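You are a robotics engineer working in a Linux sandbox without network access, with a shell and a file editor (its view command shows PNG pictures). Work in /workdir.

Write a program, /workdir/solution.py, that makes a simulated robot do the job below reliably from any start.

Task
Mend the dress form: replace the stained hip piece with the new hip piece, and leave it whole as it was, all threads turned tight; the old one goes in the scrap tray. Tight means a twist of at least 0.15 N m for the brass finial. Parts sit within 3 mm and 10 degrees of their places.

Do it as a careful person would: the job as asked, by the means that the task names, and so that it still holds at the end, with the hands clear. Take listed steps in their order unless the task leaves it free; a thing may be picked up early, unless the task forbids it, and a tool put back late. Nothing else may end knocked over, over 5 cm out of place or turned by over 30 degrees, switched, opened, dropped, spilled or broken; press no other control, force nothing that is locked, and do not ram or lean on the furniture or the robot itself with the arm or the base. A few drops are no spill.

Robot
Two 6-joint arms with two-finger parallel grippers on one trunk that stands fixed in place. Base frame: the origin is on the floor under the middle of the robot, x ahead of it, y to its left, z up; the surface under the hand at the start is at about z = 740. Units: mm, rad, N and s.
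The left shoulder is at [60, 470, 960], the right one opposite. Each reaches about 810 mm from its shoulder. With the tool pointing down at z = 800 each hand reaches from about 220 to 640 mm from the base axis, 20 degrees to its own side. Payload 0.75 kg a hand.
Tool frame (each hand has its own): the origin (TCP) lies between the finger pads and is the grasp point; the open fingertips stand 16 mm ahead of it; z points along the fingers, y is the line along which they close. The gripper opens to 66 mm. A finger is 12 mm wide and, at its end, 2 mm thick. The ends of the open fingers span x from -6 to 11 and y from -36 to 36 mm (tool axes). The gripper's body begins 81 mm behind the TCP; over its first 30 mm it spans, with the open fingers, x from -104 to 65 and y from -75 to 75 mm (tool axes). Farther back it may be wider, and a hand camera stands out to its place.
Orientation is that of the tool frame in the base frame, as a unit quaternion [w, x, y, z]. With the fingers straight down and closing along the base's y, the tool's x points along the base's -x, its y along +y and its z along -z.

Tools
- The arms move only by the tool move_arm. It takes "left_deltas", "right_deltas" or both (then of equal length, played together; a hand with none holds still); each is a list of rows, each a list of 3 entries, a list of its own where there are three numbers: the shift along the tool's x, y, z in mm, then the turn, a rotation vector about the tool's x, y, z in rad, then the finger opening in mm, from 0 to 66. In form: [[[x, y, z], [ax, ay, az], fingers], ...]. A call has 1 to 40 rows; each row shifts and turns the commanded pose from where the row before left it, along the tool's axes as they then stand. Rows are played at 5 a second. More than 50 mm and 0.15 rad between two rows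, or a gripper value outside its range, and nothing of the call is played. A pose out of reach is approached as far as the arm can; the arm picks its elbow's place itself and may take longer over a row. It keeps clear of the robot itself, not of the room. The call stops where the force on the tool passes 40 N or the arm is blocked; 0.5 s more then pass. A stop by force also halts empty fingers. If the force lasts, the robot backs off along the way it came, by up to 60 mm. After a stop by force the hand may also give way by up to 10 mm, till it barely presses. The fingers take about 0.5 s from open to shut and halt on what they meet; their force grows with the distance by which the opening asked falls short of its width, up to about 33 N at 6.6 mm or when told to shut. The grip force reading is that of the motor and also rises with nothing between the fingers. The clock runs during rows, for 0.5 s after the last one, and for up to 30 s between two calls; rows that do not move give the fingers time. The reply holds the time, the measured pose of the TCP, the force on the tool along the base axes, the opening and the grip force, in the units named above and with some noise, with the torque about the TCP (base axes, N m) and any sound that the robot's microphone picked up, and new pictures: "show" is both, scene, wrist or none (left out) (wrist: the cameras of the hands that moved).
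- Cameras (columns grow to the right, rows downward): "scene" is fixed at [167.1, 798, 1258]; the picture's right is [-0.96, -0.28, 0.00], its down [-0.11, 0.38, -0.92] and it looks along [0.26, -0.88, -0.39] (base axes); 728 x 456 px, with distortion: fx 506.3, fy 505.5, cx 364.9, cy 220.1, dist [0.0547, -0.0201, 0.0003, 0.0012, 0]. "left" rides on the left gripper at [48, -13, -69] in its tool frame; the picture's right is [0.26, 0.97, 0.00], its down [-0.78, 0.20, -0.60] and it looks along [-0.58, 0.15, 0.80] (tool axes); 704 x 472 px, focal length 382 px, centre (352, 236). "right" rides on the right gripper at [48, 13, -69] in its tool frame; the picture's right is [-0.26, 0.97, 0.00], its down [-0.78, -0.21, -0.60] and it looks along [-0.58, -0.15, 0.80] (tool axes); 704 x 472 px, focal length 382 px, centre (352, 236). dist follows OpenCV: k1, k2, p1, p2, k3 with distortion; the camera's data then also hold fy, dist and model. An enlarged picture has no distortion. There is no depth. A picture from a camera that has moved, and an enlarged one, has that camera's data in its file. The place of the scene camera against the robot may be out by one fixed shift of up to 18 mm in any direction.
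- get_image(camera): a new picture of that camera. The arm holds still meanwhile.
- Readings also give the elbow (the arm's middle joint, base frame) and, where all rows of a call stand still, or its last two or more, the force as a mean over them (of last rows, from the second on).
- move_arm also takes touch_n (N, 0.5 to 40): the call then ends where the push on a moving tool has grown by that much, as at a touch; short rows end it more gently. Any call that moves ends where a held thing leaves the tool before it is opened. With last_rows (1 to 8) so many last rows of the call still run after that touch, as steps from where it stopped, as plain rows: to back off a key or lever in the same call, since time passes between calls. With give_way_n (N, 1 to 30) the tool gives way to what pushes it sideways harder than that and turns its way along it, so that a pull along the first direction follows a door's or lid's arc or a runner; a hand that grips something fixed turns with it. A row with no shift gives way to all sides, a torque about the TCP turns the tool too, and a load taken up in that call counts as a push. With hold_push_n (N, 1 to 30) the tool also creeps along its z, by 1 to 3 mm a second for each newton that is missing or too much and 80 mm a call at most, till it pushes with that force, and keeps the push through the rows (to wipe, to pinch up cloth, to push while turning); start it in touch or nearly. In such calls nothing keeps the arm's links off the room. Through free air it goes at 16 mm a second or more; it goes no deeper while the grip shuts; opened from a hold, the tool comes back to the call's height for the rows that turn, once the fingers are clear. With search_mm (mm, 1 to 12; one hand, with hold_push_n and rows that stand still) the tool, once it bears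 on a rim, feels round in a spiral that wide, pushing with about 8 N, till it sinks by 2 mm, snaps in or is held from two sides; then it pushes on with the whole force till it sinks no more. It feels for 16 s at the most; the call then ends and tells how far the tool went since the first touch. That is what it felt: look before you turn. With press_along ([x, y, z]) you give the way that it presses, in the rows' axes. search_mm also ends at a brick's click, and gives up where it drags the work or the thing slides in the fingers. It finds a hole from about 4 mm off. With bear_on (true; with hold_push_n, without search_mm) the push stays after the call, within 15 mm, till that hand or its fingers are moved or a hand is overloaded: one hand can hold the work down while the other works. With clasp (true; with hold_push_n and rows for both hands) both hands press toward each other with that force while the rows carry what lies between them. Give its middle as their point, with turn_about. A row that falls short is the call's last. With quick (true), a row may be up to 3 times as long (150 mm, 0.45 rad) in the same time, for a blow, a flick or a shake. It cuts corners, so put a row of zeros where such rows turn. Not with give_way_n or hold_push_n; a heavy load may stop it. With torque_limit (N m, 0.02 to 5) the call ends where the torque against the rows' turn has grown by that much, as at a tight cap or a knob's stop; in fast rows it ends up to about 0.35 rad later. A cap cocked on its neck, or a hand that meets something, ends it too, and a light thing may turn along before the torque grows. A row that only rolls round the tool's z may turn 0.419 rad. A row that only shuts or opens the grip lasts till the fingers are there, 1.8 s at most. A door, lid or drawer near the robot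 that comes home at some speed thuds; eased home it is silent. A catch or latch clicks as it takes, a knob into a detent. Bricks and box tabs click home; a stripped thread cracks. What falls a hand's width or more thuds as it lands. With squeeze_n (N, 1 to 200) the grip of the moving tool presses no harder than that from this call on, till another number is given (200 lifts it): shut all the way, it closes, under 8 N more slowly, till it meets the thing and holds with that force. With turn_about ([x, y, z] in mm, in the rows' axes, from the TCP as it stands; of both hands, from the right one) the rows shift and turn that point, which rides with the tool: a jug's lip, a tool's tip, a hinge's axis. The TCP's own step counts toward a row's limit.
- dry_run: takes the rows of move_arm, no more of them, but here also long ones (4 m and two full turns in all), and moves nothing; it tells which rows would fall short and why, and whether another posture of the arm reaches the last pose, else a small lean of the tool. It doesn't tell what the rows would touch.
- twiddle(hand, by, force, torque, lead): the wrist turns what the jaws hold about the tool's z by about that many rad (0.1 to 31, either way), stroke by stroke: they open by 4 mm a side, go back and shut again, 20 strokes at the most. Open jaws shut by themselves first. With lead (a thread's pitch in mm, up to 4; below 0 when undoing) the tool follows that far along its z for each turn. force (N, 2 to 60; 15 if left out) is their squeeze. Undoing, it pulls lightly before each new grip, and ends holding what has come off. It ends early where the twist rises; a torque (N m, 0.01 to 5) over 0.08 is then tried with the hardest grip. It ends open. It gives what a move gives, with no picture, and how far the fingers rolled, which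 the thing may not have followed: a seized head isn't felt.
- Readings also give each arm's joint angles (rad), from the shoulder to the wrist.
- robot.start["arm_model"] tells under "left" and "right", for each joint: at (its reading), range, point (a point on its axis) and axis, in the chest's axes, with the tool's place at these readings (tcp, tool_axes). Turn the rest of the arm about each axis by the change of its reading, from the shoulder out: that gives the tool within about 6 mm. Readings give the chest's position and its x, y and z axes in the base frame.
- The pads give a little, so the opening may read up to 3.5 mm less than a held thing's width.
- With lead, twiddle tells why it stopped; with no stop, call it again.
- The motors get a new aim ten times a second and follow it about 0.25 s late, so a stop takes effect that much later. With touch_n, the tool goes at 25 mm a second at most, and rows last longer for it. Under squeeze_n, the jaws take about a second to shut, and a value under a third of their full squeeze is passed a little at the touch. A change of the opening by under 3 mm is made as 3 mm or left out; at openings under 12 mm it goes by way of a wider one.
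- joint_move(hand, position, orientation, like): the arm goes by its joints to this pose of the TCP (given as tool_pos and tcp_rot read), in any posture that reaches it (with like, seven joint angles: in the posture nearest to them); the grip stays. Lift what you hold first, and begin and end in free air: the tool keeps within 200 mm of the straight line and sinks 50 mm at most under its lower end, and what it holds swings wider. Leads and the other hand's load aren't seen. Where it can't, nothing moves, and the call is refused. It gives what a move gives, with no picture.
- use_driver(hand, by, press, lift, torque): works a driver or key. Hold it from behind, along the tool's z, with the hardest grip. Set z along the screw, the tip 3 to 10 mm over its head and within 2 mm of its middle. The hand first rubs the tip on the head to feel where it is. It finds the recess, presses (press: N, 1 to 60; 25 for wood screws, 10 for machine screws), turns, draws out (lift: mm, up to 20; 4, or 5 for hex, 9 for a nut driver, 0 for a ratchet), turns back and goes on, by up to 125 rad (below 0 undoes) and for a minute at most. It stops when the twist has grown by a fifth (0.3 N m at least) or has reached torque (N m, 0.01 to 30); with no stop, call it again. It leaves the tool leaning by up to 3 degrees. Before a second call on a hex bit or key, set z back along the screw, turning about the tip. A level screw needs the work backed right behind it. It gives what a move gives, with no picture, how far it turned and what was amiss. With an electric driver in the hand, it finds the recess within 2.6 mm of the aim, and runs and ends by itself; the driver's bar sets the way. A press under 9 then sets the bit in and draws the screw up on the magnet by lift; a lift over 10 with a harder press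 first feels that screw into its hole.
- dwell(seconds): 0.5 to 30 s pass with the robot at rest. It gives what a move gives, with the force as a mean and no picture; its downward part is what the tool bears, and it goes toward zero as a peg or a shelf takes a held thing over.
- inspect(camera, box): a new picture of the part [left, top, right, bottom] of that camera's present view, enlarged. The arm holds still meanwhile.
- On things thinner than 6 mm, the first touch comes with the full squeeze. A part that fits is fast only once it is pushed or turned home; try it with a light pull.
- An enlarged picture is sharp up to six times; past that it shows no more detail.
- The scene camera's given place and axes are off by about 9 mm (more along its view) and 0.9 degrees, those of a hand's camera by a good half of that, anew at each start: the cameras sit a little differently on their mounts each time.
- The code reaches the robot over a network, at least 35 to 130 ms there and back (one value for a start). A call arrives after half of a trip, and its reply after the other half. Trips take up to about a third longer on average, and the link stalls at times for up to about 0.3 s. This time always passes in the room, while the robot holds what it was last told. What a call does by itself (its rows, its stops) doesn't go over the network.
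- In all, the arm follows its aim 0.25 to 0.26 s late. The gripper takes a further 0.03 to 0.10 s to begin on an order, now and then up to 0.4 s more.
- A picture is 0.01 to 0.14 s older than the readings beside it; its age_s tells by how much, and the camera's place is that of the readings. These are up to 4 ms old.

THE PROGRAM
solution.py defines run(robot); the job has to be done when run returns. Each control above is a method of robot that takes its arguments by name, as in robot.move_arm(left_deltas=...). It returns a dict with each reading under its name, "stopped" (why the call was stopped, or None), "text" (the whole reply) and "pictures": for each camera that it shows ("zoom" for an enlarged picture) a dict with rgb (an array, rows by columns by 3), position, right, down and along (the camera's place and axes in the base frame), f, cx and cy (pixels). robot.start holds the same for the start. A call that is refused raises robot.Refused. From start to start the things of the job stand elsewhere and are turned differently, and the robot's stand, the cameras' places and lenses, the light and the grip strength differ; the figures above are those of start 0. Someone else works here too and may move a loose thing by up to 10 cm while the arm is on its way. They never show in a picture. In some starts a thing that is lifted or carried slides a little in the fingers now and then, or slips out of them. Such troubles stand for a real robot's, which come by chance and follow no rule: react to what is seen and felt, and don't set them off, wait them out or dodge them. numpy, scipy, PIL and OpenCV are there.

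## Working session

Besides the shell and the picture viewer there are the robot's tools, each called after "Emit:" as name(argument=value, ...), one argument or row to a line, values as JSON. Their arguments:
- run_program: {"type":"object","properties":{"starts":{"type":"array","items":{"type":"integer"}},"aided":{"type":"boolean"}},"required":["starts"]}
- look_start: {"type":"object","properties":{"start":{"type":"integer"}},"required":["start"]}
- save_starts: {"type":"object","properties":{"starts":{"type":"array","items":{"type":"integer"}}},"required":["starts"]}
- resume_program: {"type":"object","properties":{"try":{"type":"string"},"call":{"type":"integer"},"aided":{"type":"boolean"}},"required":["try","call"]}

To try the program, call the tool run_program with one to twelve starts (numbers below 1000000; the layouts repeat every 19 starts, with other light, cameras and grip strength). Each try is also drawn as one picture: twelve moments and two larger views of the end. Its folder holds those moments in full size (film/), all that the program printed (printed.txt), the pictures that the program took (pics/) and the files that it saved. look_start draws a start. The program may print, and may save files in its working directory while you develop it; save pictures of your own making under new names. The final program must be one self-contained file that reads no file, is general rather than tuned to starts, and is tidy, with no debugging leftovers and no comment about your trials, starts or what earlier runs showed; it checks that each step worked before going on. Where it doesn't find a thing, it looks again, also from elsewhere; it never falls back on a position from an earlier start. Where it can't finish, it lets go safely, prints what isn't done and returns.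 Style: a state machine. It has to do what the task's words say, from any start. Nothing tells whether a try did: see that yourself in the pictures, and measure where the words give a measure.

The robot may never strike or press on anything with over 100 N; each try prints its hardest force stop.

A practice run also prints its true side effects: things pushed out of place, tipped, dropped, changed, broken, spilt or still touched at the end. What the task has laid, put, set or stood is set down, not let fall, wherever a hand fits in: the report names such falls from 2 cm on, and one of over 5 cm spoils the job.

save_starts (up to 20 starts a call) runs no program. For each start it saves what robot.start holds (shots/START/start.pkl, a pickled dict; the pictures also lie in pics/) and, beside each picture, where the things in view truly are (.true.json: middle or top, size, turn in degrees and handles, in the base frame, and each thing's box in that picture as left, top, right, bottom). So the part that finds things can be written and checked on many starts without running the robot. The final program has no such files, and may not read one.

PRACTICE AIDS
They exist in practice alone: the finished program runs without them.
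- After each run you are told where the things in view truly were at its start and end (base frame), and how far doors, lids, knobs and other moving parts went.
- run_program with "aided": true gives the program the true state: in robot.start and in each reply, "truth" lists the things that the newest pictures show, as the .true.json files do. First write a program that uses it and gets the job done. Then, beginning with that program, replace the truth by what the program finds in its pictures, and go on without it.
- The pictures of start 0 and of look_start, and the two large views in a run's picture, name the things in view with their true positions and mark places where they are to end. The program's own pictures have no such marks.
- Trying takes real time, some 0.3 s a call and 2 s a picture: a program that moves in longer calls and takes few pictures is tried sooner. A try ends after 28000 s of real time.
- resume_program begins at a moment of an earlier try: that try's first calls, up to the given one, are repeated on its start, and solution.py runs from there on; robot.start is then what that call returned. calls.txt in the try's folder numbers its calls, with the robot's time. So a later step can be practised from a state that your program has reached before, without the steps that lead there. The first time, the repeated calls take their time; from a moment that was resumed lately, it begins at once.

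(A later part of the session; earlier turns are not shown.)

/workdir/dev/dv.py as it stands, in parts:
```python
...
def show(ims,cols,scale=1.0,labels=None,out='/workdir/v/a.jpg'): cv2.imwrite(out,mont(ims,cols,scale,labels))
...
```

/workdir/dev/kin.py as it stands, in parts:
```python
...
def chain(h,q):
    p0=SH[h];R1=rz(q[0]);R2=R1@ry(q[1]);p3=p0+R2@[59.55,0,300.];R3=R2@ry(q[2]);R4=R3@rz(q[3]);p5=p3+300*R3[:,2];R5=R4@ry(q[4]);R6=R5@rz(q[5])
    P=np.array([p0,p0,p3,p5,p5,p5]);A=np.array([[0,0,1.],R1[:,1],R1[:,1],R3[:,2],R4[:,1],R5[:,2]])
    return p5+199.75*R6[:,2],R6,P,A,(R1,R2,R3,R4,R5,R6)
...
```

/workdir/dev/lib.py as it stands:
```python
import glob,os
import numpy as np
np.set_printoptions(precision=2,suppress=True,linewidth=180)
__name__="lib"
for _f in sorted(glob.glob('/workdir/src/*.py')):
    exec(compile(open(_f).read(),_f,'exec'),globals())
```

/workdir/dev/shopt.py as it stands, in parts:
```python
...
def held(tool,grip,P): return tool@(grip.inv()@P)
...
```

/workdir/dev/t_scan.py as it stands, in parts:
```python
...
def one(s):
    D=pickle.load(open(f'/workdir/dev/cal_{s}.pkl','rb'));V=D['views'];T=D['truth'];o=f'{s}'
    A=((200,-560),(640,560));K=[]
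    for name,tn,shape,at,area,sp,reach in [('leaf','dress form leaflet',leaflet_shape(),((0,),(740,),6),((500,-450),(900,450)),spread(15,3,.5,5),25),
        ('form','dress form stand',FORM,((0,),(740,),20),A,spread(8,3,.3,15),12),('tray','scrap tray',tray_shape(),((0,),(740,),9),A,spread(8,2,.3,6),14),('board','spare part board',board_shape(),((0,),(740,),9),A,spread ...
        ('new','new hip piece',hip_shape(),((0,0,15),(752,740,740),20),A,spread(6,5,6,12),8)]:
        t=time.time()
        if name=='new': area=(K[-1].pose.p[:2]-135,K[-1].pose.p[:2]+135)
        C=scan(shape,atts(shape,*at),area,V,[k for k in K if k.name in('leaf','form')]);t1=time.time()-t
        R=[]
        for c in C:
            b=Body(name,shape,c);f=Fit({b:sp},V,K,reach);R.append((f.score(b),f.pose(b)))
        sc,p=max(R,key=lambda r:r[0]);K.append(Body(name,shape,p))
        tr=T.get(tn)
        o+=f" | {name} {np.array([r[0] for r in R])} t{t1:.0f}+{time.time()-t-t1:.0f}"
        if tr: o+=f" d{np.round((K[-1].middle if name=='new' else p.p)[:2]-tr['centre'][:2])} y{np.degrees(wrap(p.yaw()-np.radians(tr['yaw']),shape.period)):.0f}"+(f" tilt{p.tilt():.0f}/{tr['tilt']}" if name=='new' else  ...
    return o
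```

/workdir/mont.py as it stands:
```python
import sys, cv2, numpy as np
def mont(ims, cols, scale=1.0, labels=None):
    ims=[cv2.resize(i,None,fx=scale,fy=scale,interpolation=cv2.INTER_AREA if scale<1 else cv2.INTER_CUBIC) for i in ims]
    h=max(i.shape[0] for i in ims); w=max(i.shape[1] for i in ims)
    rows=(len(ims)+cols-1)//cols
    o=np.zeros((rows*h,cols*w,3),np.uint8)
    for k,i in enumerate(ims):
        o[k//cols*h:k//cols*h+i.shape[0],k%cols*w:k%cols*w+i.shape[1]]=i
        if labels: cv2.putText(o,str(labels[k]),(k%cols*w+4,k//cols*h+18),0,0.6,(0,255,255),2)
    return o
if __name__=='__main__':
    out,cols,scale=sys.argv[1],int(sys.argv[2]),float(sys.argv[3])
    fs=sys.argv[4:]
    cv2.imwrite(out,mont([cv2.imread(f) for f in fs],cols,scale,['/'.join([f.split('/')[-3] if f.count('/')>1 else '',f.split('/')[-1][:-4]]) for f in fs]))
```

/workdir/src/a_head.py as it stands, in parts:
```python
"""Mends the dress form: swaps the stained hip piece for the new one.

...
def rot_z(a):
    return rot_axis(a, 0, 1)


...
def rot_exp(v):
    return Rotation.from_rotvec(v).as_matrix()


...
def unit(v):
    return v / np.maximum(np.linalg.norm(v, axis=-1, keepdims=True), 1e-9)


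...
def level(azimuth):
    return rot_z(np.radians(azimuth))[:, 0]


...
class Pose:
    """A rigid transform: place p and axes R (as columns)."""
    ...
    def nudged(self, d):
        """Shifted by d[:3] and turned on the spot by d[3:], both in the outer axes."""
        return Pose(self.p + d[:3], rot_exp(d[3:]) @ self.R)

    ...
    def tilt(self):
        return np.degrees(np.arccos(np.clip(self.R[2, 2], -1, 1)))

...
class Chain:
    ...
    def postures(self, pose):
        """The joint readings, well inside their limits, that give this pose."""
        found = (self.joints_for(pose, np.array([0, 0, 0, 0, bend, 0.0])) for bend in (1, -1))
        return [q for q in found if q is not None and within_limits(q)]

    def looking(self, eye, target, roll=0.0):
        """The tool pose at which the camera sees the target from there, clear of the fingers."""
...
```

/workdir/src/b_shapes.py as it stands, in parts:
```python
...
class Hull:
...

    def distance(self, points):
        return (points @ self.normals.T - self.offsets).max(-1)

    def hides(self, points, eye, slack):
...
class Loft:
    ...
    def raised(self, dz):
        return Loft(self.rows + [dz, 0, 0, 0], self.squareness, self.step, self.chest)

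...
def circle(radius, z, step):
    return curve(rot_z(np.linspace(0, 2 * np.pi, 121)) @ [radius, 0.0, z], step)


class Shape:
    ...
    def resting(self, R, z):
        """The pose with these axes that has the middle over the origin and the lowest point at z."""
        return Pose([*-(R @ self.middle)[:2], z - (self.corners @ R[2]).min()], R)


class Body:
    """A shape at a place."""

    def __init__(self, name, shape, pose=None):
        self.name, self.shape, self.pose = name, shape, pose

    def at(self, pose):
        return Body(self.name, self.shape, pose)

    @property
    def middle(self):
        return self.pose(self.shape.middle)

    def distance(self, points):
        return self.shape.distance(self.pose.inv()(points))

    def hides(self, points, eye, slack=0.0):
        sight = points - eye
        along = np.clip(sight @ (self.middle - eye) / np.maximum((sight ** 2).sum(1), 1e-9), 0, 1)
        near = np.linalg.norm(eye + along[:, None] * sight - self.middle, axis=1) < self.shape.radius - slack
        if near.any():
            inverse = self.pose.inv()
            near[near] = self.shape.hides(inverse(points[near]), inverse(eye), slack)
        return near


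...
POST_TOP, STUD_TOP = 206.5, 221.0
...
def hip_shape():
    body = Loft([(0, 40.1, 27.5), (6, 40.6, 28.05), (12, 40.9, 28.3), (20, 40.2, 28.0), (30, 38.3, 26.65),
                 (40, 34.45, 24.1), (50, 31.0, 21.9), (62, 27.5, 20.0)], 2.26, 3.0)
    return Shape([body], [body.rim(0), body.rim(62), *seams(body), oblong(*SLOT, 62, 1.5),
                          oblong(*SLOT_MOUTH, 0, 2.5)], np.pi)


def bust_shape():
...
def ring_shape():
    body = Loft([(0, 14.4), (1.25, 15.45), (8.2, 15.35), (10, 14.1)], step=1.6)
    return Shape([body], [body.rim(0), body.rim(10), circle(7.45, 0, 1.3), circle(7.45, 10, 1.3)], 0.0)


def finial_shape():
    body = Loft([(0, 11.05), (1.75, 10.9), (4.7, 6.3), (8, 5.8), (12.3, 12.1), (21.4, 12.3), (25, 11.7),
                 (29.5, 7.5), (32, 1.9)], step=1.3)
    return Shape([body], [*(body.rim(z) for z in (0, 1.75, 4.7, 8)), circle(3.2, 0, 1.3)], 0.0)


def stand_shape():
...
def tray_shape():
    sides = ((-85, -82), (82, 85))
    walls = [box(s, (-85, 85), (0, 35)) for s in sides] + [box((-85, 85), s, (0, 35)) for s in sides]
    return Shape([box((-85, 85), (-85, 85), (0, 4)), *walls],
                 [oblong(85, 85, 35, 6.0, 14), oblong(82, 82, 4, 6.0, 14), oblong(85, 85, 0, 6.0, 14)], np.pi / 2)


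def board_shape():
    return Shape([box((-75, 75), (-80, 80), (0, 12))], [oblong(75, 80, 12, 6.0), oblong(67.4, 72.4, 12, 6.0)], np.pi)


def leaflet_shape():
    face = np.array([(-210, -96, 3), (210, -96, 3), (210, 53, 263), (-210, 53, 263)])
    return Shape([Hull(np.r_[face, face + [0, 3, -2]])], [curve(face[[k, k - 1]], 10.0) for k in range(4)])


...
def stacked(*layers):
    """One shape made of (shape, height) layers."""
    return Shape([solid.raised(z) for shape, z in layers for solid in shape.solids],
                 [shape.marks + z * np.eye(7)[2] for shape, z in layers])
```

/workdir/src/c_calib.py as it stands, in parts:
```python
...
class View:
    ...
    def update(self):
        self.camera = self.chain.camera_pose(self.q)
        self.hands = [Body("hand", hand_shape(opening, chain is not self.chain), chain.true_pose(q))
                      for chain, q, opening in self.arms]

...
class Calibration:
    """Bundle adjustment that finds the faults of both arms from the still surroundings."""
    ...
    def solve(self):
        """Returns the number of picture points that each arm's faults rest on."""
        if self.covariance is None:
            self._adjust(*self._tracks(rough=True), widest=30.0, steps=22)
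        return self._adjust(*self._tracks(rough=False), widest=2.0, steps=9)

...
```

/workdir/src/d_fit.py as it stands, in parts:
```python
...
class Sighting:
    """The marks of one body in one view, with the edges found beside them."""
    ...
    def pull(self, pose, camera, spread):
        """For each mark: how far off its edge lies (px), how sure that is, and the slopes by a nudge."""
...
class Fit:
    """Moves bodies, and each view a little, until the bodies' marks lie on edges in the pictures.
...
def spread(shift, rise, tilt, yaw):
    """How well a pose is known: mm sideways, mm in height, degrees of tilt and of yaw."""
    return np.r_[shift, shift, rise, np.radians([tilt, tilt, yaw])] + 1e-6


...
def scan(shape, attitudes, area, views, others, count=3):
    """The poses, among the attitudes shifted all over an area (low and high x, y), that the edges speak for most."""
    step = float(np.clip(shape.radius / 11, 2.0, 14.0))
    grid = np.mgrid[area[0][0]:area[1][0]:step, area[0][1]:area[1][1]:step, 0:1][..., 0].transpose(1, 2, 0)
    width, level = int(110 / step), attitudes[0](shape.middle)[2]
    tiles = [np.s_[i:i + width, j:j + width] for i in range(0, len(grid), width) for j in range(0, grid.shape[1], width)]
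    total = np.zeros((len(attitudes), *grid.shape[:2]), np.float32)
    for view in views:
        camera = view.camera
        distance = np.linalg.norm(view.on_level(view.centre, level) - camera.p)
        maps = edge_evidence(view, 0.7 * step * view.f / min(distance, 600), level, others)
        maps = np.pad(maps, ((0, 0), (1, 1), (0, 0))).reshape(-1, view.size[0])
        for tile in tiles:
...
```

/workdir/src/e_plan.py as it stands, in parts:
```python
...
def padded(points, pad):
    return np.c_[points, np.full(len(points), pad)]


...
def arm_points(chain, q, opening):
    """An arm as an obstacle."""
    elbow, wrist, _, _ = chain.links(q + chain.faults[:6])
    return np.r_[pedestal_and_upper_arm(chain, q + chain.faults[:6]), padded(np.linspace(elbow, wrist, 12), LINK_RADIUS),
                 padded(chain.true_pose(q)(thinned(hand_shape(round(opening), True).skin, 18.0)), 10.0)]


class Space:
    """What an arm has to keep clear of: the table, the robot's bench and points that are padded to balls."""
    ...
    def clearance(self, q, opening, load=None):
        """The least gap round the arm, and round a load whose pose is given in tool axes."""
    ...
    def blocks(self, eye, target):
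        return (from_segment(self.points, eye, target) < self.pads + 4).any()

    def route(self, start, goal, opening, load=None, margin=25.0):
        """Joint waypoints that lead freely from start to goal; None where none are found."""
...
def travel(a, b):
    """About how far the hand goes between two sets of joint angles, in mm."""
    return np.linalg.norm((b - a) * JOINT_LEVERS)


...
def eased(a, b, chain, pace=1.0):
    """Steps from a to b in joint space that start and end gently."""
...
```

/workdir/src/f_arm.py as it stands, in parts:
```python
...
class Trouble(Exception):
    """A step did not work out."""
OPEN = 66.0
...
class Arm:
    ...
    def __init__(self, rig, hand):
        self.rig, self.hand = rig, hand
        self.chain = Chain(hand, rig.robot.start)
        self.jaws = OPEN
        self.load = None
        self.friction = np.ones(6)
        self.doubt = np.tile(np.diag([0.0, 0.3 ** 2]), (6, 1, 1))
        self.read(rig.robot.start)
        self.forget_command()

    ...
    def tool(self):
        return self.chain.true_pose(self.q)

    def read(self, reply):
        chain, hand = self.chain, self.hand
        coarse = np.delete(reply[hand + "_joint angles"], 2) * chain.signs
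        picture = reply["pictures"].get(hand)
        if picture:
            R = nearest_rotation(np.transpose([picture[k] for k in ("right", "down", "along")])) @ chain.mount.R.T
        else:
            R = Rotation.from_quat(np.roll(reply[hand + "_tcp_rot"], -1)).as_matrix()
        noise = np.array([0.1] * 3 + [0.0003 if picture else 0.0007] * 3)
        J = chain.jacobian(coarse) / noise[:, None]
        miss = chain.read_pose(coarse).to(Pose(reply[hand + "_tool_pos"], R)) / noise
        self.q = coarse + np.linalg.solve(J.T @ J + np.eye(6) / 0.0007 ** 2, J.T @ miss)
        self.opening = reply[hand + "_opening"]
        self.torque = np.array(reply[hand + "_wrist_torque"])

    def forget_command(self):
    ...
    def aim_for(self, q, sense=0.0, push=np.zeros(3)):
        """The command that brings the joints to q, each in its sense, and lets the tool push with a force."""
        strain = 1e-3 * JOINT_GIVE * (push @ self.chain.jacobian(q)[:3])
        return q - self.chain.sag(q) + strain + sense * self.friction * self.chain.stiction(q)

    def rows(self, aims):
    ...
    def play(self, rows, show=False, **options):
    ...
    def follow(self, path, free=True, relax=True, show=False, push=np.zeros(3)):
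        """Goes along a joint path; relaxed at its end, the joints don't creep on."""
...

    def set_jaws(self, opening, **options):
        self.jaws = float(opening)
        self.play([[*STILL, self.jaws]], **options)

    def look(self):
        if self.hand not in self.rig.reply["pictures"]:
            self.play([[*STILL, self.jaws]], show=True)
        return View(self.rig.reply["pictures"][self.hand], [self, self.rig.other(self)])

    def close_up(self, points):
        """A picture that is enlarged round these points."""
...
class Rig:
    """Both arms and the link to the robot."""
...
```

```bash
cd /workdir; cp -r src snap/src_2; python3 - <<'E'
p='src/d_fit.py';s=open(p).read()
s=s.replace("width, level = int(110 / step), attitudes","width, level = max(int(110 / step), 20), attitudes")
open(p,'w').write(s)

p='src/f_arm.py';s=open(p).read()
s=s.replace("""        self.load = None
""","""        self.held, self.carry = None, Pose()
""")
s=s.replace("""    def read(self, reply):
""","""    @property
    def load(self):
        \"\"\"What the hand holds, in tool axes.\"\"\"
        return self.held and self.held.at(self.carry)

    def hold(self, body):
        \"\"\"From now on the body rides with the tool, as it lies now.\"\"\"
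        self.held, self.carry = body, self.tool.inv() @ body.pose

    def read(self, reply):
""")
s=s.replace("""        self.torque = np.array(reply[hand + "_wrist_torque"])
""","""        self.twist = self.tool.R[:, 2] @ reply[hand + "_wrist_torque"]
        if self.held:
            self.held.pose = self.tool @ self.carry
""")
s=s.replace("""    def set_jaws(self""","""    def relax(self):
        \"\"\"Stops pressing on whatever the tool has met.\"\"\"
        self.play(self.rows([self.aim_for(self.q)]))

    def set_jaws(self""")
open(p,'w').write(s)

p='src/b_shapes.py';s=open(p).read()
s=s.replace("""    def distance(self, points):
        return self.shape.distance(self.pose.inv()(points))
""","""    @property
    def corners(self):
        return self.pose(self.shape.corners)

    def distance(self, points):
        return self.shape.distance(self.pose.inv()(points))
""")
open(p,'w').write(s)
E
cat > src/g_scene.py <<'E'


# ------------------------------------------------------------------ the scene

# Postures of the left arm, high over the table; the right arm mirrors them.
HOME = np.array([0.0, -0.51, 1.87, 0.0, 1.5, 0.3])
SURVEY = np.array([[0.0, -0.51, 1.87, 0.22, 1.64, 1.34], [0.28, 0.47, 0.82, -0.83, 1.69, -2.09],
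                   [0.09, -0.19, 1.53, -0.74, 1.94, -0.53], [-1.0, -0.14, 1.66, 0.07, 1.47, -1.24],
                   [-1.14, 0.08, 1.43, 0.8, 1.92, 0.79], [-1.04, -0.14, 1.6, 0.37, 0.95, 2.47],
                   [-0.39, 0.11, 1.41, 0.08, 1.35, 2.46], [-0.29, -0.64, 2.0, 0.35, 1.37, 1.5]])
TABLE_AREA = np.array([(180.0, -600.0), (800.0, 600.0)])
SEEN = 0.3  # least share of a thing's marks that must lie on edges


class Lost(Trouble):
    """A thing is not where it was thought to be."""

    def __init__(self, body):
        super().__init__(f"the {body.name} is not where it was")
        self.body = body


class Part(Body):
    """A piece of the form. Its foot rests at seat and has to find its way on at entry, over the stand's foot."""

    def __init__(self, name, shape, seat, entry, grips):
        super().__init__(name, shape)
        self.seat, self.entry, self.grips = seat, entry, grips


class Grip:
    """A tool pose in a part's axes, with the width between the pads, their squeeze and how little it is liked."""

    PAD = np.array([1.5, 0.0, 10.0])

    def __init__(self, height, azimuth, dip, width, squeeze, penalty):
        R = aim(azimuth, dip)
        self.pose = Pose(height * UP - R @ self.PAD, R)
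        self.width, self.squeeze, self.penalty = width, squeeze, penalty
        self.opening = min(width + 20.0, OPEN)
        self.backoff = 45.0 if width < 35 else 75.0


def grips(squeeze, *kinds):
    """Each kind gives the pads' height on the part, their width there, azimuths, dips and a penalty."""
    return [Grip(height, azimuth, dip, width, squeeze, penalty + 10 * k)
            for height, width, azimuths, dips, penalty in kinds for azimuth in azimuths for k, dip in enumerate(dips)]


ENDS, FLANKS, ALL_ROUND = (0, 180), (90, 270), range(0, 360, 15)
HIP_GRIPS = grips(20, (28, 54, ENDS, (33, 28), 0), (34, 52, ENDS, (33, 60, 90), 30), (55, 59, FLANKS, (33, 55), 300))
BUST_GRIPS = grips(20, (13, 43, ENDS, (38, 44), 0), (13, 60, FLANKS, (38, 50), 300))
RING_GRIPS = grips(12, (8, 30.5, ALL_ROUND, (90,), 0), (9.3, 30.5, ALL_ROUND, (72,), 10), (10, 30.5, ALL_ROUND, (62,), 30))
FINIAL_GRIPS = grips(15, (16.5, 24, ALL_ROUND, (90, 72, 62), 0), (16.5, 24, ALL_ROUND, (40,), 200))


def mirrored(arm, q):
    return q * np.where([1, 0, 0, 1, 0, 1], arm.chain.side, 1.0)


def awkwardness(q):
    """A cost for postures near a joint's limit, a straight elbow or a straight wrist."""
    room = np.minimum(q - JOINT_LOW, JOINT_HIGH - q)
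    return 300 * (np.maximum(0.3 - room, 0).sum() + max(0.7 - q[2], 0) + 2 * max(0.45 - abs(q[4]), 0))


class Scene:
    """What is known of the things on the table, and the moves and looks that keep it known."""

    def __init__(self, rig):
        self.rig, self.floor = rig, TABLE_Z
        hip = hip_shape()
        self.stand, self.leaflet = Body("stand", stand_shape()), Body("leaflet", leaflet_shape())
        self.tray, self.board = Body("scrap tray", tray_shape()), Body("spare part board", board_shape())
        self.old = Part("stained hip piece", hip, 48.0, STUD_TOP, HIP_GRIPS)
        self.new = Part("new hip piece", hip, 48.0, STUD_TOP, HIP_GRIPS)
        self.bust = Part("bust piece", bust_shape(), 110.0, STUD_TOP, BUST_GRIPS)
        self.ring = Part("neck ring", ring_shape(), 198.0, POST_TOP, RING_GRIPS)
        self.finial = Part("finial", finial_shape(), 208.0, STUD_TOP, FINIAL_GRIPS)
        self.stack = [self.old, self.bust, self.ring, self.finial]
        self.bodies = [self.leaflet, self.stand, self.tray, self.board, self.new, *self.stack]

    # ---- what is where

    def whole(self, body):
        """The body as pictures show it: the stand and the parts that are seated on it count as one."""
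        if body is not self.stand and body not in self.stack:
            return body
        layers = [(self.stand.shape, 0.0)] + [(part.shape, part.seat) for part in self.stack]
        return Body(self.stand.name, stacked(*layers), self.stand.pose)

    def others(self, *bodies):
        apart = [self.stand if body in self.stack else body for body in bodies]
        return [self.whole(b) for b in self.bodies if b.pose and b not in apart and b not in self.stack]

    def put(self, body, pose):
        if body is self.stand or body in self.stack:
            self.stand.pose = pose
            for part in self.stack:
                part.pose = pose and self.seat(part)
            return
        body.pose = pose
        for arm in self.rig.arms:
            if arm.held is body:
                arm.hold(body)

    def seat(self, part):
        return self.stand.pose.raised(part.seat)

    def on_post(self, pose):
        x, y, z = self.stand.pose.inv()(pose.p)
        return np.hypot(x, y) < 12 and z > 40

    def in_tray(self, part):
        corners = self.tray.pose.inv()(part.corners)
        return np.abs(corners[:, :2]).max() < 86 and corners[:, 2].min() < 9

    # ---- getting about

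    def space(self, arm, without=(), other_home=False):
        other = self.rig.other(arm)
        balls = [arm_points(other.chain, mirrored(other, HOME) if other_home else other.q, other.opening)]
        balls += [padded(b.pose(b.shape.skin), 0.0) for b in self.bodies if b.pose and b not in (*without, arm.held)]
        unseen = max((b.shape.height + 12 for b in self.bodies if b.pose is None), default=0.0)
        return Space(arm.chain, self.floor + unseen, np.concatenate(balls))

    def go(self, arm, q, show=False):
        for _ in range(3):
            way = self.space(arm).route(arm.q, q, max(arm.opening, arm.jaws), arm.load)
            if way is None:
                raise Trouble(f"the {arm.hand} arm finds no free way")
            legs = zip([arm.q, *way], way)
            arm.follow([step for a, b in legs for step in eased(a, b, arm.chain, 0.6 if arm.held else 1.0)], show=show)
            if travel(arm.q, q) < 20:
                return
        raise Trouble(f"the {arm.hand} arm doesn't get where it should")

    def go_home(self, *arms):
        for arm in arms:
            if travel(arm.q, mirrored(arm, HOME)) > 20:
                self.go(arm, mirrored(arm, HOME))

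    def nearer(self, point):
        return min(self.rig.arms, key=lambda arm: np.linalg.norm(point - arm.chain.shoulder))

    # ---- looking

    def survey(self):
        """Pictures of the whole table from both hands."""
        views = []
        for arm in self.rig.arms:
            self.go_home(self.rig.other(arm))
            for q in SURVEY:
                self.go(arm, mirrored(arm, q), show=True)
                views.append(arm.look())
        return views

    def vantage(self, arm, target, size, distance, elevation, unlike=(), apart=60.0):
        """Takes the camera to a free view of a ball round the target, some degrees apart from earlier eyes."""
        options = []
        for azimuth, farther, higher, roll in itertools.product(range(0, 360, 15), (0, 60, 140), (0, 20), (0, 75, -75)):
            way = -aim(azimuth, min(elevation + higher, 70))[:, 2]
            eye = target + (distance + farther) * way
            angles = [np.degrees(np.arccos(min(abs(way @ unit(earlier - target)), 1))) for earlier in unlike]
            cost = 3 * farther + 6 * higher + 25 * sum(max(apart - angle, 0) for angle in angles)
            options += [(cost + awkwardness(q) + 0.25 * travel(arm.q, q), eye, q)
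                        for q in arm.chain.postures(arm.chain.looking(eye, target, roll))]
        space = self.space(arm)
        for _, eye, q in sorted(options, key=lambda option: option[0]):
            if (space.clearance(q, OPEN) > 22 and not space.blocks(eye, target + size * unit(eye - target))
                    and space.route(arm.q, q, OPEN)):
                arm.jaws = OPEN
                return self.go(arm, q, show=True)
        raise Trouble(f"the {arm.hand} arm finds no place to look from")

    def look_round(self, arm, target, size, distance, elevation, count, apart=60.0, enlarged=True):
        views = []
        for _ in range(count):
            self.vantage(arm, target, size, distance, elevation, [v.camera.p for v in views], apart)
            views.append(arm.close_up(target + size * np.r_[np.eye(3), -np.eye(3)]) if enlarged else arm.look())
        return views

    def fit(self, spreads, views, reach):
        """Moves the bodies to where the views show them, or tells which one they don't show."""
        wholes = {body: self.whole(body) for body in spreads}
        fit = Fit({wholes[body]: spreads[body] for body in spreads}, views, self.others(*spreads), reach)
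        for body, whole in wholes.items():
            if fit.score(whole) < SEEN:
                raise Lost(body)
        for body, whole in wholes.items():
            self.put(body, fit.pose(whole))

    def attitudes(self, body):
        """The ways in which a thing may rest, the likelier ones first."""
        shape = self.whole(body).shape
        step = np.clip(20 / shape.radius, 0.13, 0.35)

        def turned(period, *lies):
            return [shape.resting(rot_z(yaw) @ R, self.floor + z) for R, z in lies
                    for yaw in np.arange(0, max(period, step), step)]

        if body is self.stand or not isinstance(body, Part):
            return [turned(shape.period, (np.eye(3), 0))]
        leaning = [(rot_exp(0.26 * level(azimuth)), 0) for azimuth in range(0, 360, 60)]
        lying = [(rot_exp([turn, 0, 0]), 4) for turn in (1.65, -1.65, np.pi)]
        return [turned(shape.period, (np.eye(3), 0), (np.eye(3), 12), *leaning), turned(2 * np.pi, *lying)]

    def find(self, body, views, around=None, within=170.0):
        """Searches the views for a thing, round a place or all over the table; tells whether it is there."""
        area = TABLE_AREA if around is None else (around[:2] - within, around[:2] + within)
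        shape, others = self.whole(body).shape, self.others(body)
        tall = [other for other in others if other not in (self.tray, self.board)]
        loose = isinstance(body, Part)
        found = []
        for attitudes in self.attitudes(body):
            for pose in scan(shape, attitudes, area, views, tall):
                guess = Body(body.name, shape, pose)
                doubt = spread(6, 5, 7, 12) if loose else spread(10, 2, 0.2, 10)
                fit = Fit({guess: doubt}, views, others, np.clip(shape.radius / 8, 6, 25))
                found.append((fit.score(guess), fit.pose(guess)))
            score, pose = max(found, key=lambda hit: hit[0], default=(0.0, None))
            if score > SEEN + 0.1:
                break
        if score >= SEEN:
            self.put(body, pose)
        return score >= SEEN

    def locate(self, body):
        """Takes a close look at a thing from two sides."""
        whole = self.whole(body)
        arm = self.nearer(whole.middle)
        self.go_home(self.rig.other(arm))
        views = self.look_round(arm, whole.middle, 1.15 * whole.shape.radius, 150 + whole.shape.radius, 40, 2)
        loose = isinstance(whole, Part)
        self.fit({body: spread(5, 4, 6, 8) if loose else spread(5, 2, 0.15, 6)}, views, 8)

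    def search(self, body):
        """Looks for a thing round its last place, then all over the table, then in each quarter of it."""
        last = body.pose and np.r_[body.pose.p[:2], self.floor]
        self.put(body, None)
        quarters = [np.array([x, y, self.floor]) for y in (130, -130, 390, -390) for x in (300, 500)]
        for place in [last] * (last is not None) + [None] + quarters:
            if place is None:
                views = self.survey()
            else:
                arm = self.nearer(place)
                self.go_home(self.rig.other(arm))
                views = self.look_round(arm, place, 130, 330, 55, 4, 30, enlarged=False)
            if self.find(body, views, place):
                try:
                    return self.locate(body)
                except Lost:
                    self.put(body, None)
        raise Trouble(f"the {body.name} is nowhere to be seen")

    def explore(self):
        """Calibrates the arms and finds all things."""
        calibration, views = Calibration(arm.chain for arm in self.rig.arms), []

        def calibrate(more):
            views.extend(more)
            for view in more:
                calibration.add(view)
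            points = calibration.solve()
            for view in views:
                view.update()
            return min(points)

        if calibrate([arm.look() for arm in self.rig.arms] + self.survey()) < 60 and calibrate(self.survey()) < 60:
            raise Trouble("the pictures show too little to calibrate the arms")
        for body in (self.leaflet, self.stand, self.tray, self.board, self.new):
            near = self.board.pose.p if body is self.new else None
            if not self.find(body, views, near, 135):
                self.search(body)
        close = []
        for arm in self.rig.arms:
            self.go_home(self.rig.other(arm))
            close += self.look_round(arm, self.whole(self.stand).middle, 70, 260, 12, 4, 22, enlarged=False)
        calibrate(close)
        for body in (self.leaflet, self.tray, self.board, self.new):
            self.fit({body: spread(5, 3, 2 if body is self.new else 0.2, 2)}, views, 8)
        self.face_front(close)
        self.floor = self.stand.pose.p[2]

    def face_front(self, views):
        """Fits the form both ways round and keeps the better."""
        form, found = self.whole(self.stand), []
        for turn in (0.0, np.pi):
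            guess = form.at(form.pose @ Pose(R=rot_z(turn)))
            fit = Fit({guess: spread(5, 3, 0.15, 6)}, views, self.others(self.stand), 8)
            found.append((fit.score(guess), fit.pose(guess)))
        score, pose = max(found, key=lambda hit: hit[0])
        if score < SEEN:
            raise Lost(self.stand)
        self.put(self.stand, pose)
E
cat > dev/dbg.py <<'E'
"development logging: wraps the program's classes"
import sys; sys.path.insert(0,'/workdir/dev')
import lib, pickle, time, os
from lib import *
LOG=open('log.txt','w',buffering=1)
G=dict(rig=None,T={},n=0,calls=0)
def log(*a): print(f"{G['rig'].reply['time_s'] if G['rig'] else 0:6.1f}",*a,file=LOG)
lib.log=log
def wrapm(cls,name,fn):
    old=getattr(cls,name)
    setattr(cls,name,lambda s,*a,**k: fn(old,s,*a,**k))
def _init(old,s,robot):
    class W:
        def __getattr__(w,k):
            f=getattr(robot,k)
            if not callable(f) or k=='Refused': return f
            def g(*a,**kw): G['calls']+=1;return f(*a,**kw)
            return g
    old(s,W());G['rig']=s
wrapm(Rig,'__init__',_init)
def _note(old,s,r):
    old(s,r)
    for t in r.get('truth',[]): G['T'][t['name']]=t
    if r['stopped']: log('STOP',r['stopped'])
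wrapm(Rig,'note',_note)
def d6(a,b): d=a.to(b);return np.r_[d[:3],np.degrees(d[3:])].round(1)
def ps(p): return f"{p.p.round(1)} yaw{np.degrees(p.yaw()):.0f} tilt{p.tilt():.1f}"
def draw(v,bodies,others=(),size=520):
    S=[Sighting(b,v,[o for o in list(bodies)+list(others) if o is not b],1.0) for b in bodies]
    im=v.rgb[...,::-1].copy();im=(255*(im/255.)**0.8).astype(np.uint8)
    for b,s in zip(bodies,S):
        votes=s.pull(b.pose,v.camera,0.2)[4]
        for u,k in zip(s.uv,votes): cv2.circle(im,tuple((u*16).astype(int)),20,(0,255,0) if k>0.4 else (0,0,255),-1,cv2.LINE_AA,4)
    return im
os.makedirs('f',exist_ok=True)
def _fit(old,s,spreads,views,others=(),reach=6.0,**k):
    old(s,spreads,views,others,reach,**k);G['n']+=1
    log(f"  fit#{G['n']}",len(views),' | '.join(f"{b.name} s{s.score(b):.2f} n{int(s._count[i].sum())} d{d6(b.pose,s.pose(b))} sd{s.doubt(b)[:3].round(1)}" for i,b in enumerate(s.bodies)))
    if len(views)<=4:
        B=[b.at(s.pose(b)) for b in s.bodies]
        cv2.imwrite(f"f/{G['n']:03d}.jpg",np.hstack([draw(v.nudged(d),B,others) for v,d in zip(views,s.state[len(B):])]),[1,80])
        if G.get('keep'):
            W=[copy.copy(v) for v in views]
            for w in W: w._tones={};w.hands=[Body(h.name,None,h.pose) for h in w.hands];w.rgb=cv2.imencode('.jpg',w.rgb,[1,97])[1]
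            pickle.dump(dict(views=W,bodies=[(b.name,b.pose,s.pose(b),spreads[b],b.shape.height) for b in s.bodies],others=[(b.name,b.pose) for b in others],T=dict(G['T'])),open(f"f/{G['n']:03d}.pkl",'wb'))
wrapm(Fit,'__init__',_fit)
def _go(old,s,arm,q,**k):
    t=time.time();old(s,arm,q,**k);log('  go',arm.hand,q.round(2),'err',((arm.q-q)*1e3).round(0),f'{time.time()-t:.0f}s')
wrapm(Scene,'go',_go)
def _solve(old,s):
    n=old(s);log('calib',n,len(s.points),[round(s.doubt(c,c.postures(Pose([450,60*c.side,970],aim(-45*c.side,70)))[0]),1) for c in s.chains]);return n
wrapm(Calibration,'solve',_solve)
def _settle(old,s,goal,*a,**k):
    c=G['calls'];b=d6(s.tool,goal);m=old(s,goal,*a,**k);log('  settle',s.hand,b,'->',d6(s.tool,goal),f"miss {m:.1f} n{G['calls']-c}");return m
wrapm(Arm,'settle',_settle)
def _glide(old,s,goal,*a,**k):
    old(s,goal,*a,**k);log('  glide',s.hand,goal.p.round(0),'left',d6(s.tool,goal),'F',s.rig.reply[s.hand+'_force'])
wrapm(Arm,'glide',_glide)
def _jaws(old,s,o,**k):
    old(s,o,**k);log('  jaws',s.hand,o,k,s.opening)
wrapm(Arm,'set_jaws',_jaws)
def truth(): return '; '.join(f"{k[:14]} {t['centre']} {t['yaw']} {t['tilt']}" for k,t in G['T'].items() if 'centre' in t and 'leaf' not in k)
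def dump(sc,name):
    pickle.dump(dict(poses={b.name:b.pose for b in sc.bodies},floor=sc.floor,stack=[b.name for b in sc.stack],T=G['T'],calls=G['calls'],
        arms=[dict(faults=a.chain.faults,q=a.q,command=a.command,friction=a.friction,doubt=a.doubt,jaws=a.jaws,held=a.held and a.held.name,carry=a.carry) for a in sc.rig.arms],
        start={k:v for k,v in sc.rig.robot.start.items()}),open(name,'wb'))
E
cat > solution.py <<'E'
import sys; sys.path.insert(0,'/workdir/dev')
from dbg import *
def run(robot):
    g=Rig(robot);sc=Scene(g)
    G['keep']=True
    try:
        sc.explore()
        for b in sc.bodies: log(b.name,ps(b.pose))
        sc.locate(sc.new);sc.locate(sc.stand)
        sc.go_home(*g.arms)
    finally:
        log(truth());dump(sc,'scene.pkl')
E
```

```text
(no output)
```

Emit:
run_program(
  starts=[0,16],
  aided=true,
)

```text
start 0: the program ran to its end; ended at 187 s after 38 calls; force stops 0; side effects: none; picture: runs/024_start0/film.png
truly, at the start (base frame, mm): dress form stand middle [465.0, 86.0, 851.0], turned -110.0 degrees; new hip piece middle [253.0, 279.0, 783.0], turned -70.0 degrees; bust piece middle [463.0, 86.0, 894.0], turned -110.0 degrees; oak neck ring middle [465.0, 86.0, 943.0], turned -110.0 degrees; brass finial middle [465.0, 86.0, 964.0], turned -110.0 degrees; stained hip piece middle [465.0, 86.0, 819.0], turned -110.0 degrees; form scrap top [357.0, -320.0, 744.0], turned -91.0 degrees; spare part board middle [293.0, 277.0, 746.0], turned -68.0 degrees; scrap tray middle [357.0, -320.0, 757.0], turned -91.0 degrees
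truly, at the end (base frame, mm): dress form stand middle [465.0, 86.0, 851.0], turned -110.0 degrees; new hip piece middle [253.0, 279.0, 783.0], turned -70.0 degrees; bust piece middle [463.0, 86.0, 894.0], turned -110.0 degrees; oak neck ring middle [465.0, 86.0, 943.0], turned -110.0 degrees; brass finial middle [465.0, 86.0, 964.0], turned -110.0 degrees; stained hip piece middle [465.0, 86.0, 819.0], turned -110.0 degrees; form scrap top [357.0, -320.0, 744.0], turned -91.0 degrees; scrap tray middle [357.0, -320.0, 757.0], turned -91.0 degrees; spare part board middle [293.0, 277.0, 746.0], turned -68.0 degrees

start 16: the program ran to its end; ended at 183 s after 38 calls; force stops 0; side effects: none; picture: runs/024_start16/film.png
truly, at the start (base frame, mm): dress form stand middle [502.0, 101.0, 851.0], turned -124.0 degrees; new hip piece middle [429.0, 426.0, 777.0], turned -5.0 degrees; bust piece middle [501.0, 103.0, 894.0], turned -124.0 degrees; oak neck ring middle [502.0, 101.0, 943.0], turned -124.0 degrees; brass finial middle [502.0, 101.0, 964.0], turned -124.0 degrees; stained hip piece middle [502.0, 101.0, 819.0], turned -124.0 degrees; form scrap top [396.0, -251.0, 744.0], turned -52.0 degrees; scrap tray middle [396.0, -251.0, 757.0], turned -52.0 degrees; spare part board middle [447.0, 329.0, 746.0], turned -91.0 degrees
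truly, at the end (base frame, mm): dress form stand middle [502.0, 101.0, 851.0], turned -124.0 degrees; new hip piece middle [429.0, 426.0, 777.0], turned -5.0 degrees; bust piece middle [501.0, 103.0, 894.0], turned -124.0 degrees; oak neck ring middle [502.0, 101.0, 943.0], turned -124.0 degrees; brass finial middle [502.0, 101.0, 964.0], turned -124.0 degrees; stained hip piece middle [502.0, 101.0, 819.0], turned -124.0 degrees; form scrap top [396.0, -251.0, 744.0], turned -52.0 degrees; spare part board middle [447.0, 329.0, 746.0], turned -91.0 degrees; scrap tray middle [396.0, -251.0, 757.0], turned -52.0 degrees
```

```bash
cd /workdir; grep -v "  go " runs/024_start16/log.txt | cut -c1-220; grep "  go " runs/024_start16/log.txt | tail -16; grep -E "calib|yaw" runs/024_start0/log.txt; ls runs/024_start16/f; python3 mont.py v/a.jpg 1 0.66 $(ls runs/024_start16/f/*.jpg | tail -4)
```

```text
  75.3 calib [652, 832] 145 [np.float64(12.0), np.float64(10.0)]
  75.3   fit#1 18 leaflet s0.61 n856 d[ 2.9 -5.2  8.3 -0.   0.  -2.1] sd[0.4 0.3 0.4]
  75.3   fit#2 18 stand s0.49 n8375 d[ -2.9  -0.5   0.8   0.1  -0.4 -15.7] sd[0.2 0.2 0.2]
  75.3   fit#3 18 scrap tray s0.52 n1841 d[-5.5  4.2 -1.1  0.2  0.  -0.6] sd[0.3 0.3 0.3]
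  75.3   fit#4 18 scrap tray s0.30 n1636 d[-0.6 -2.  -4.7 -0.3  0.2  3.1] sd[0.3 0.3 0.5]
  75.3   fit#5 18 spare part board s0.53 n1776 d[-3.7 -3.  -2.5 -0.1  0.1  4.5] sd[0.3 0.3 0.4]
  75.3   fit#6 18 spare part board s0.39 n1443 d[ 2.3 -2.9  4.3 -0.1 -0.2  2. ] sd[0.3 0.3 0.4]
  75.3   fit#7 18 new hip piece s0.46 n1755 d[-1.7  0.   1.  -1.3 -1.8 -5.9] sd[0.3 0.3 0.5]
 149.1 calib [1386, 1859] 307 [np.float64(1.8), np.float64(1.8)]
 149.1   fit#8 26 leaflet s0.71 n1349 d[-2.1  6.5 -2.9  0.1 -0.1  0.4] sd[0.2 0.2 0.3]
 149.1   fit#9 26 scrap tray s0.55 n2007 d[-3.2  2.   0.   0.4 -0.3  0.5] sd[0.3 0.3 0.3]
 149.1   fit#10 26 spare part board s0.59 n1914 d[ 0.6  3.1  2.   0.1 -0.   0.7] sd[0.3 0.3 0.3]
 149.1   fit#11 26 new hip piece s0.47 n1959 d[-1.3  2.9  0.7 -0.1  0.2  0.5] sd[0.3 0.3 0.4]
 149.1   fit#12 8 stand s0.52 n4846 d[0.  4.2 0.7 0.  0.2 0.6] sd[0.3 0.3 0.3]
 149.1   fit#13 8 stand s0.48 n4811 d[0.  4.2 0.7 0.  0.2 0.5] sd[0.3 0.3 0.3]
 149.1 leaflet [746.3 -90.2 744.5] yaw-79 tilt0.1
 149.1 stand [501.7 101.  741.5] yaw-124 tilt0.2
 149.1 scrap tray [ 392.2 -251.5  738.9] yaw38 tilt0.6
 149.1 spare part board [446.4 328.6 739.5] yaw89 tilt0.1
 149.1 new hip piece [427.6 415.8 748.8] yaw-6 tilt16.3
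 149.1 stained hip piece [501.7 101.  789.5] yaw-124 tilt0.2
 149.1 bust piece [501.7 101.  851.5] yaw-124 tilt0.2
 149.1 neck ring [501.7 101.  939.5] yaw-124 tilt0.2
 149.1 finial [501.7 101.  949.5] yaw-124 tilt0.2
 169.9   fit#14 2 new hip piece s0.69 n433 d[-0.5  0.9  0.3  0.9  0.3  0.4] sd[0.5 0.5 0.5]
 178.5   fit#15 2 stand s0.53 n1636 d[-1.2 -0.3  0.2 -0.  -0.  -0.1] sd[0.5 0.5 0.5]
 182.7 dress form sta [502.0, 101.0, 851.0] -124.0 0; new hip piece [429.0, 426.0, 777.0] -5.0 15; bust piece [501.0, 103.0, 894.0] -124.0 0; oak neck ring [502.0, 101.0, 943.0] -124.0 0; brass finial [502.0, 101.0, 964.
 109.1   go right [-0.   -0.51  1.87 -0.    1.5  -0.3 ] err [-4.  0.  2.  2. -4. -6.] 15s
 113.8   go left [-0.14  0.34  1.93 -1.16  0.96  2.02] err [ 1.  2.  3. -2. -3.  4.] 4s
 117.8   go left [-0.21  0.37  2.38 -1.97  1.14  1.44] err [ 2. -2. -1.  8. -3. -5.] 3s
 122.2   go left [-1.1   0.12  2.28 -1.49 -0.57  0.99] err [ 1.  2. -7. -3. -3.  1.] 3s
 126.1   go left [-1.34  0.53  2.02 -1.32 -1.16 -0.75] err [ 2. -1.  3.  6.  0. -4.] 3s
 132.2   go left [ 0.   -0.51  1.87  0.    1.5   0.3 ] err [-5. -3. -5.  4. 11.  0.] 3s
 137.4   go right [ 0.59  0.54  1.59  1.22  0.68 -1.69] err [ 1.  2. -1. -1.  2.  1.] 3s
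 141.3   go right [ 0.75  0.54  1.99  2.48  0.81 -1.46] err [ 3.  5.  1.  8.  3. -2.] 3s
 145.1   go right [ 1.28  0.61  1.46  2.03 -0.78 -1.5 ] err [ 1.  2. -2.  3. -6. -3.] 3s
 149.1   go right [ 1.41  1.03  0.97  1.68 -1.16  0.09] err [ 2. -2.  5. -2.  1.  6.] 3s
 162.2   go right [-0.   -0.51  1.87 -0.    1.5  -0.3 ] err [-7. -5. -0.  3.  2. -5.] 7s
 165.6   go left [ 0.19 -0.06  2.46 -0.62  0.54  1.36] err [-5. 10. -5. -6. -1.  0.] 2s
 169.9   go left [ 0.17  0.54  1.54 -0.26  1.39  2.48] err [ 7. -5.  5.  0. -5.  1.] 3s
 173.4   go left [-0.29  0.38  1.38 -0.51  1.12  2.47] err [ 8.  5. -6.  3.  4. -1.] 3s
 178.5   go left [-0.91  0.09  1.73  0.26  0.93 -0.62] err [ 1.  4. -4. -2. -4.  6.] 3s
 182.7   go left [ 0.   -0.51  1.87  0.    1.5   0.3 ] err [ 2. -0. -3.  0.  9.  2.] 2s
  75.6 calib [1107, 749] 213 [np.float64(2.0), np.float64(2.0)]
 146.6 calib [2169, 1613] 434 [np.float64(1.8), np.float64(1.8)]
 146.6 leaflet [667.8 122.  744.1] yaw-92 tilt0.1
 146.6 stand [464.   85.6 741.2] yaw-110 tilt0.3
 146.6 scrap tray [ 354.9 -320.4  739.7] yaw-1 tilt0.4
 146.6 spare part board [292.2 277.5 737.6] yaw112 tilt0.4
 146.6 new hip piece [252.6 279.9 752.9] yaw110 tilt0.3
 146.6 stained hip piece [464.   85.6 789.2] yaw-110 tilt0.3
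 146.6 bust piece [464.   85.6 851.2] yaw-110 tilt0.3
 146.6 neck ring [464.   85.6 939.2] yaw-110 tilt0.3
 146.6 finial [464.   85.6 949.2] yaw-110 tilt0.3
014.jpg
014.pkl
015.jpg
015.pkl
```

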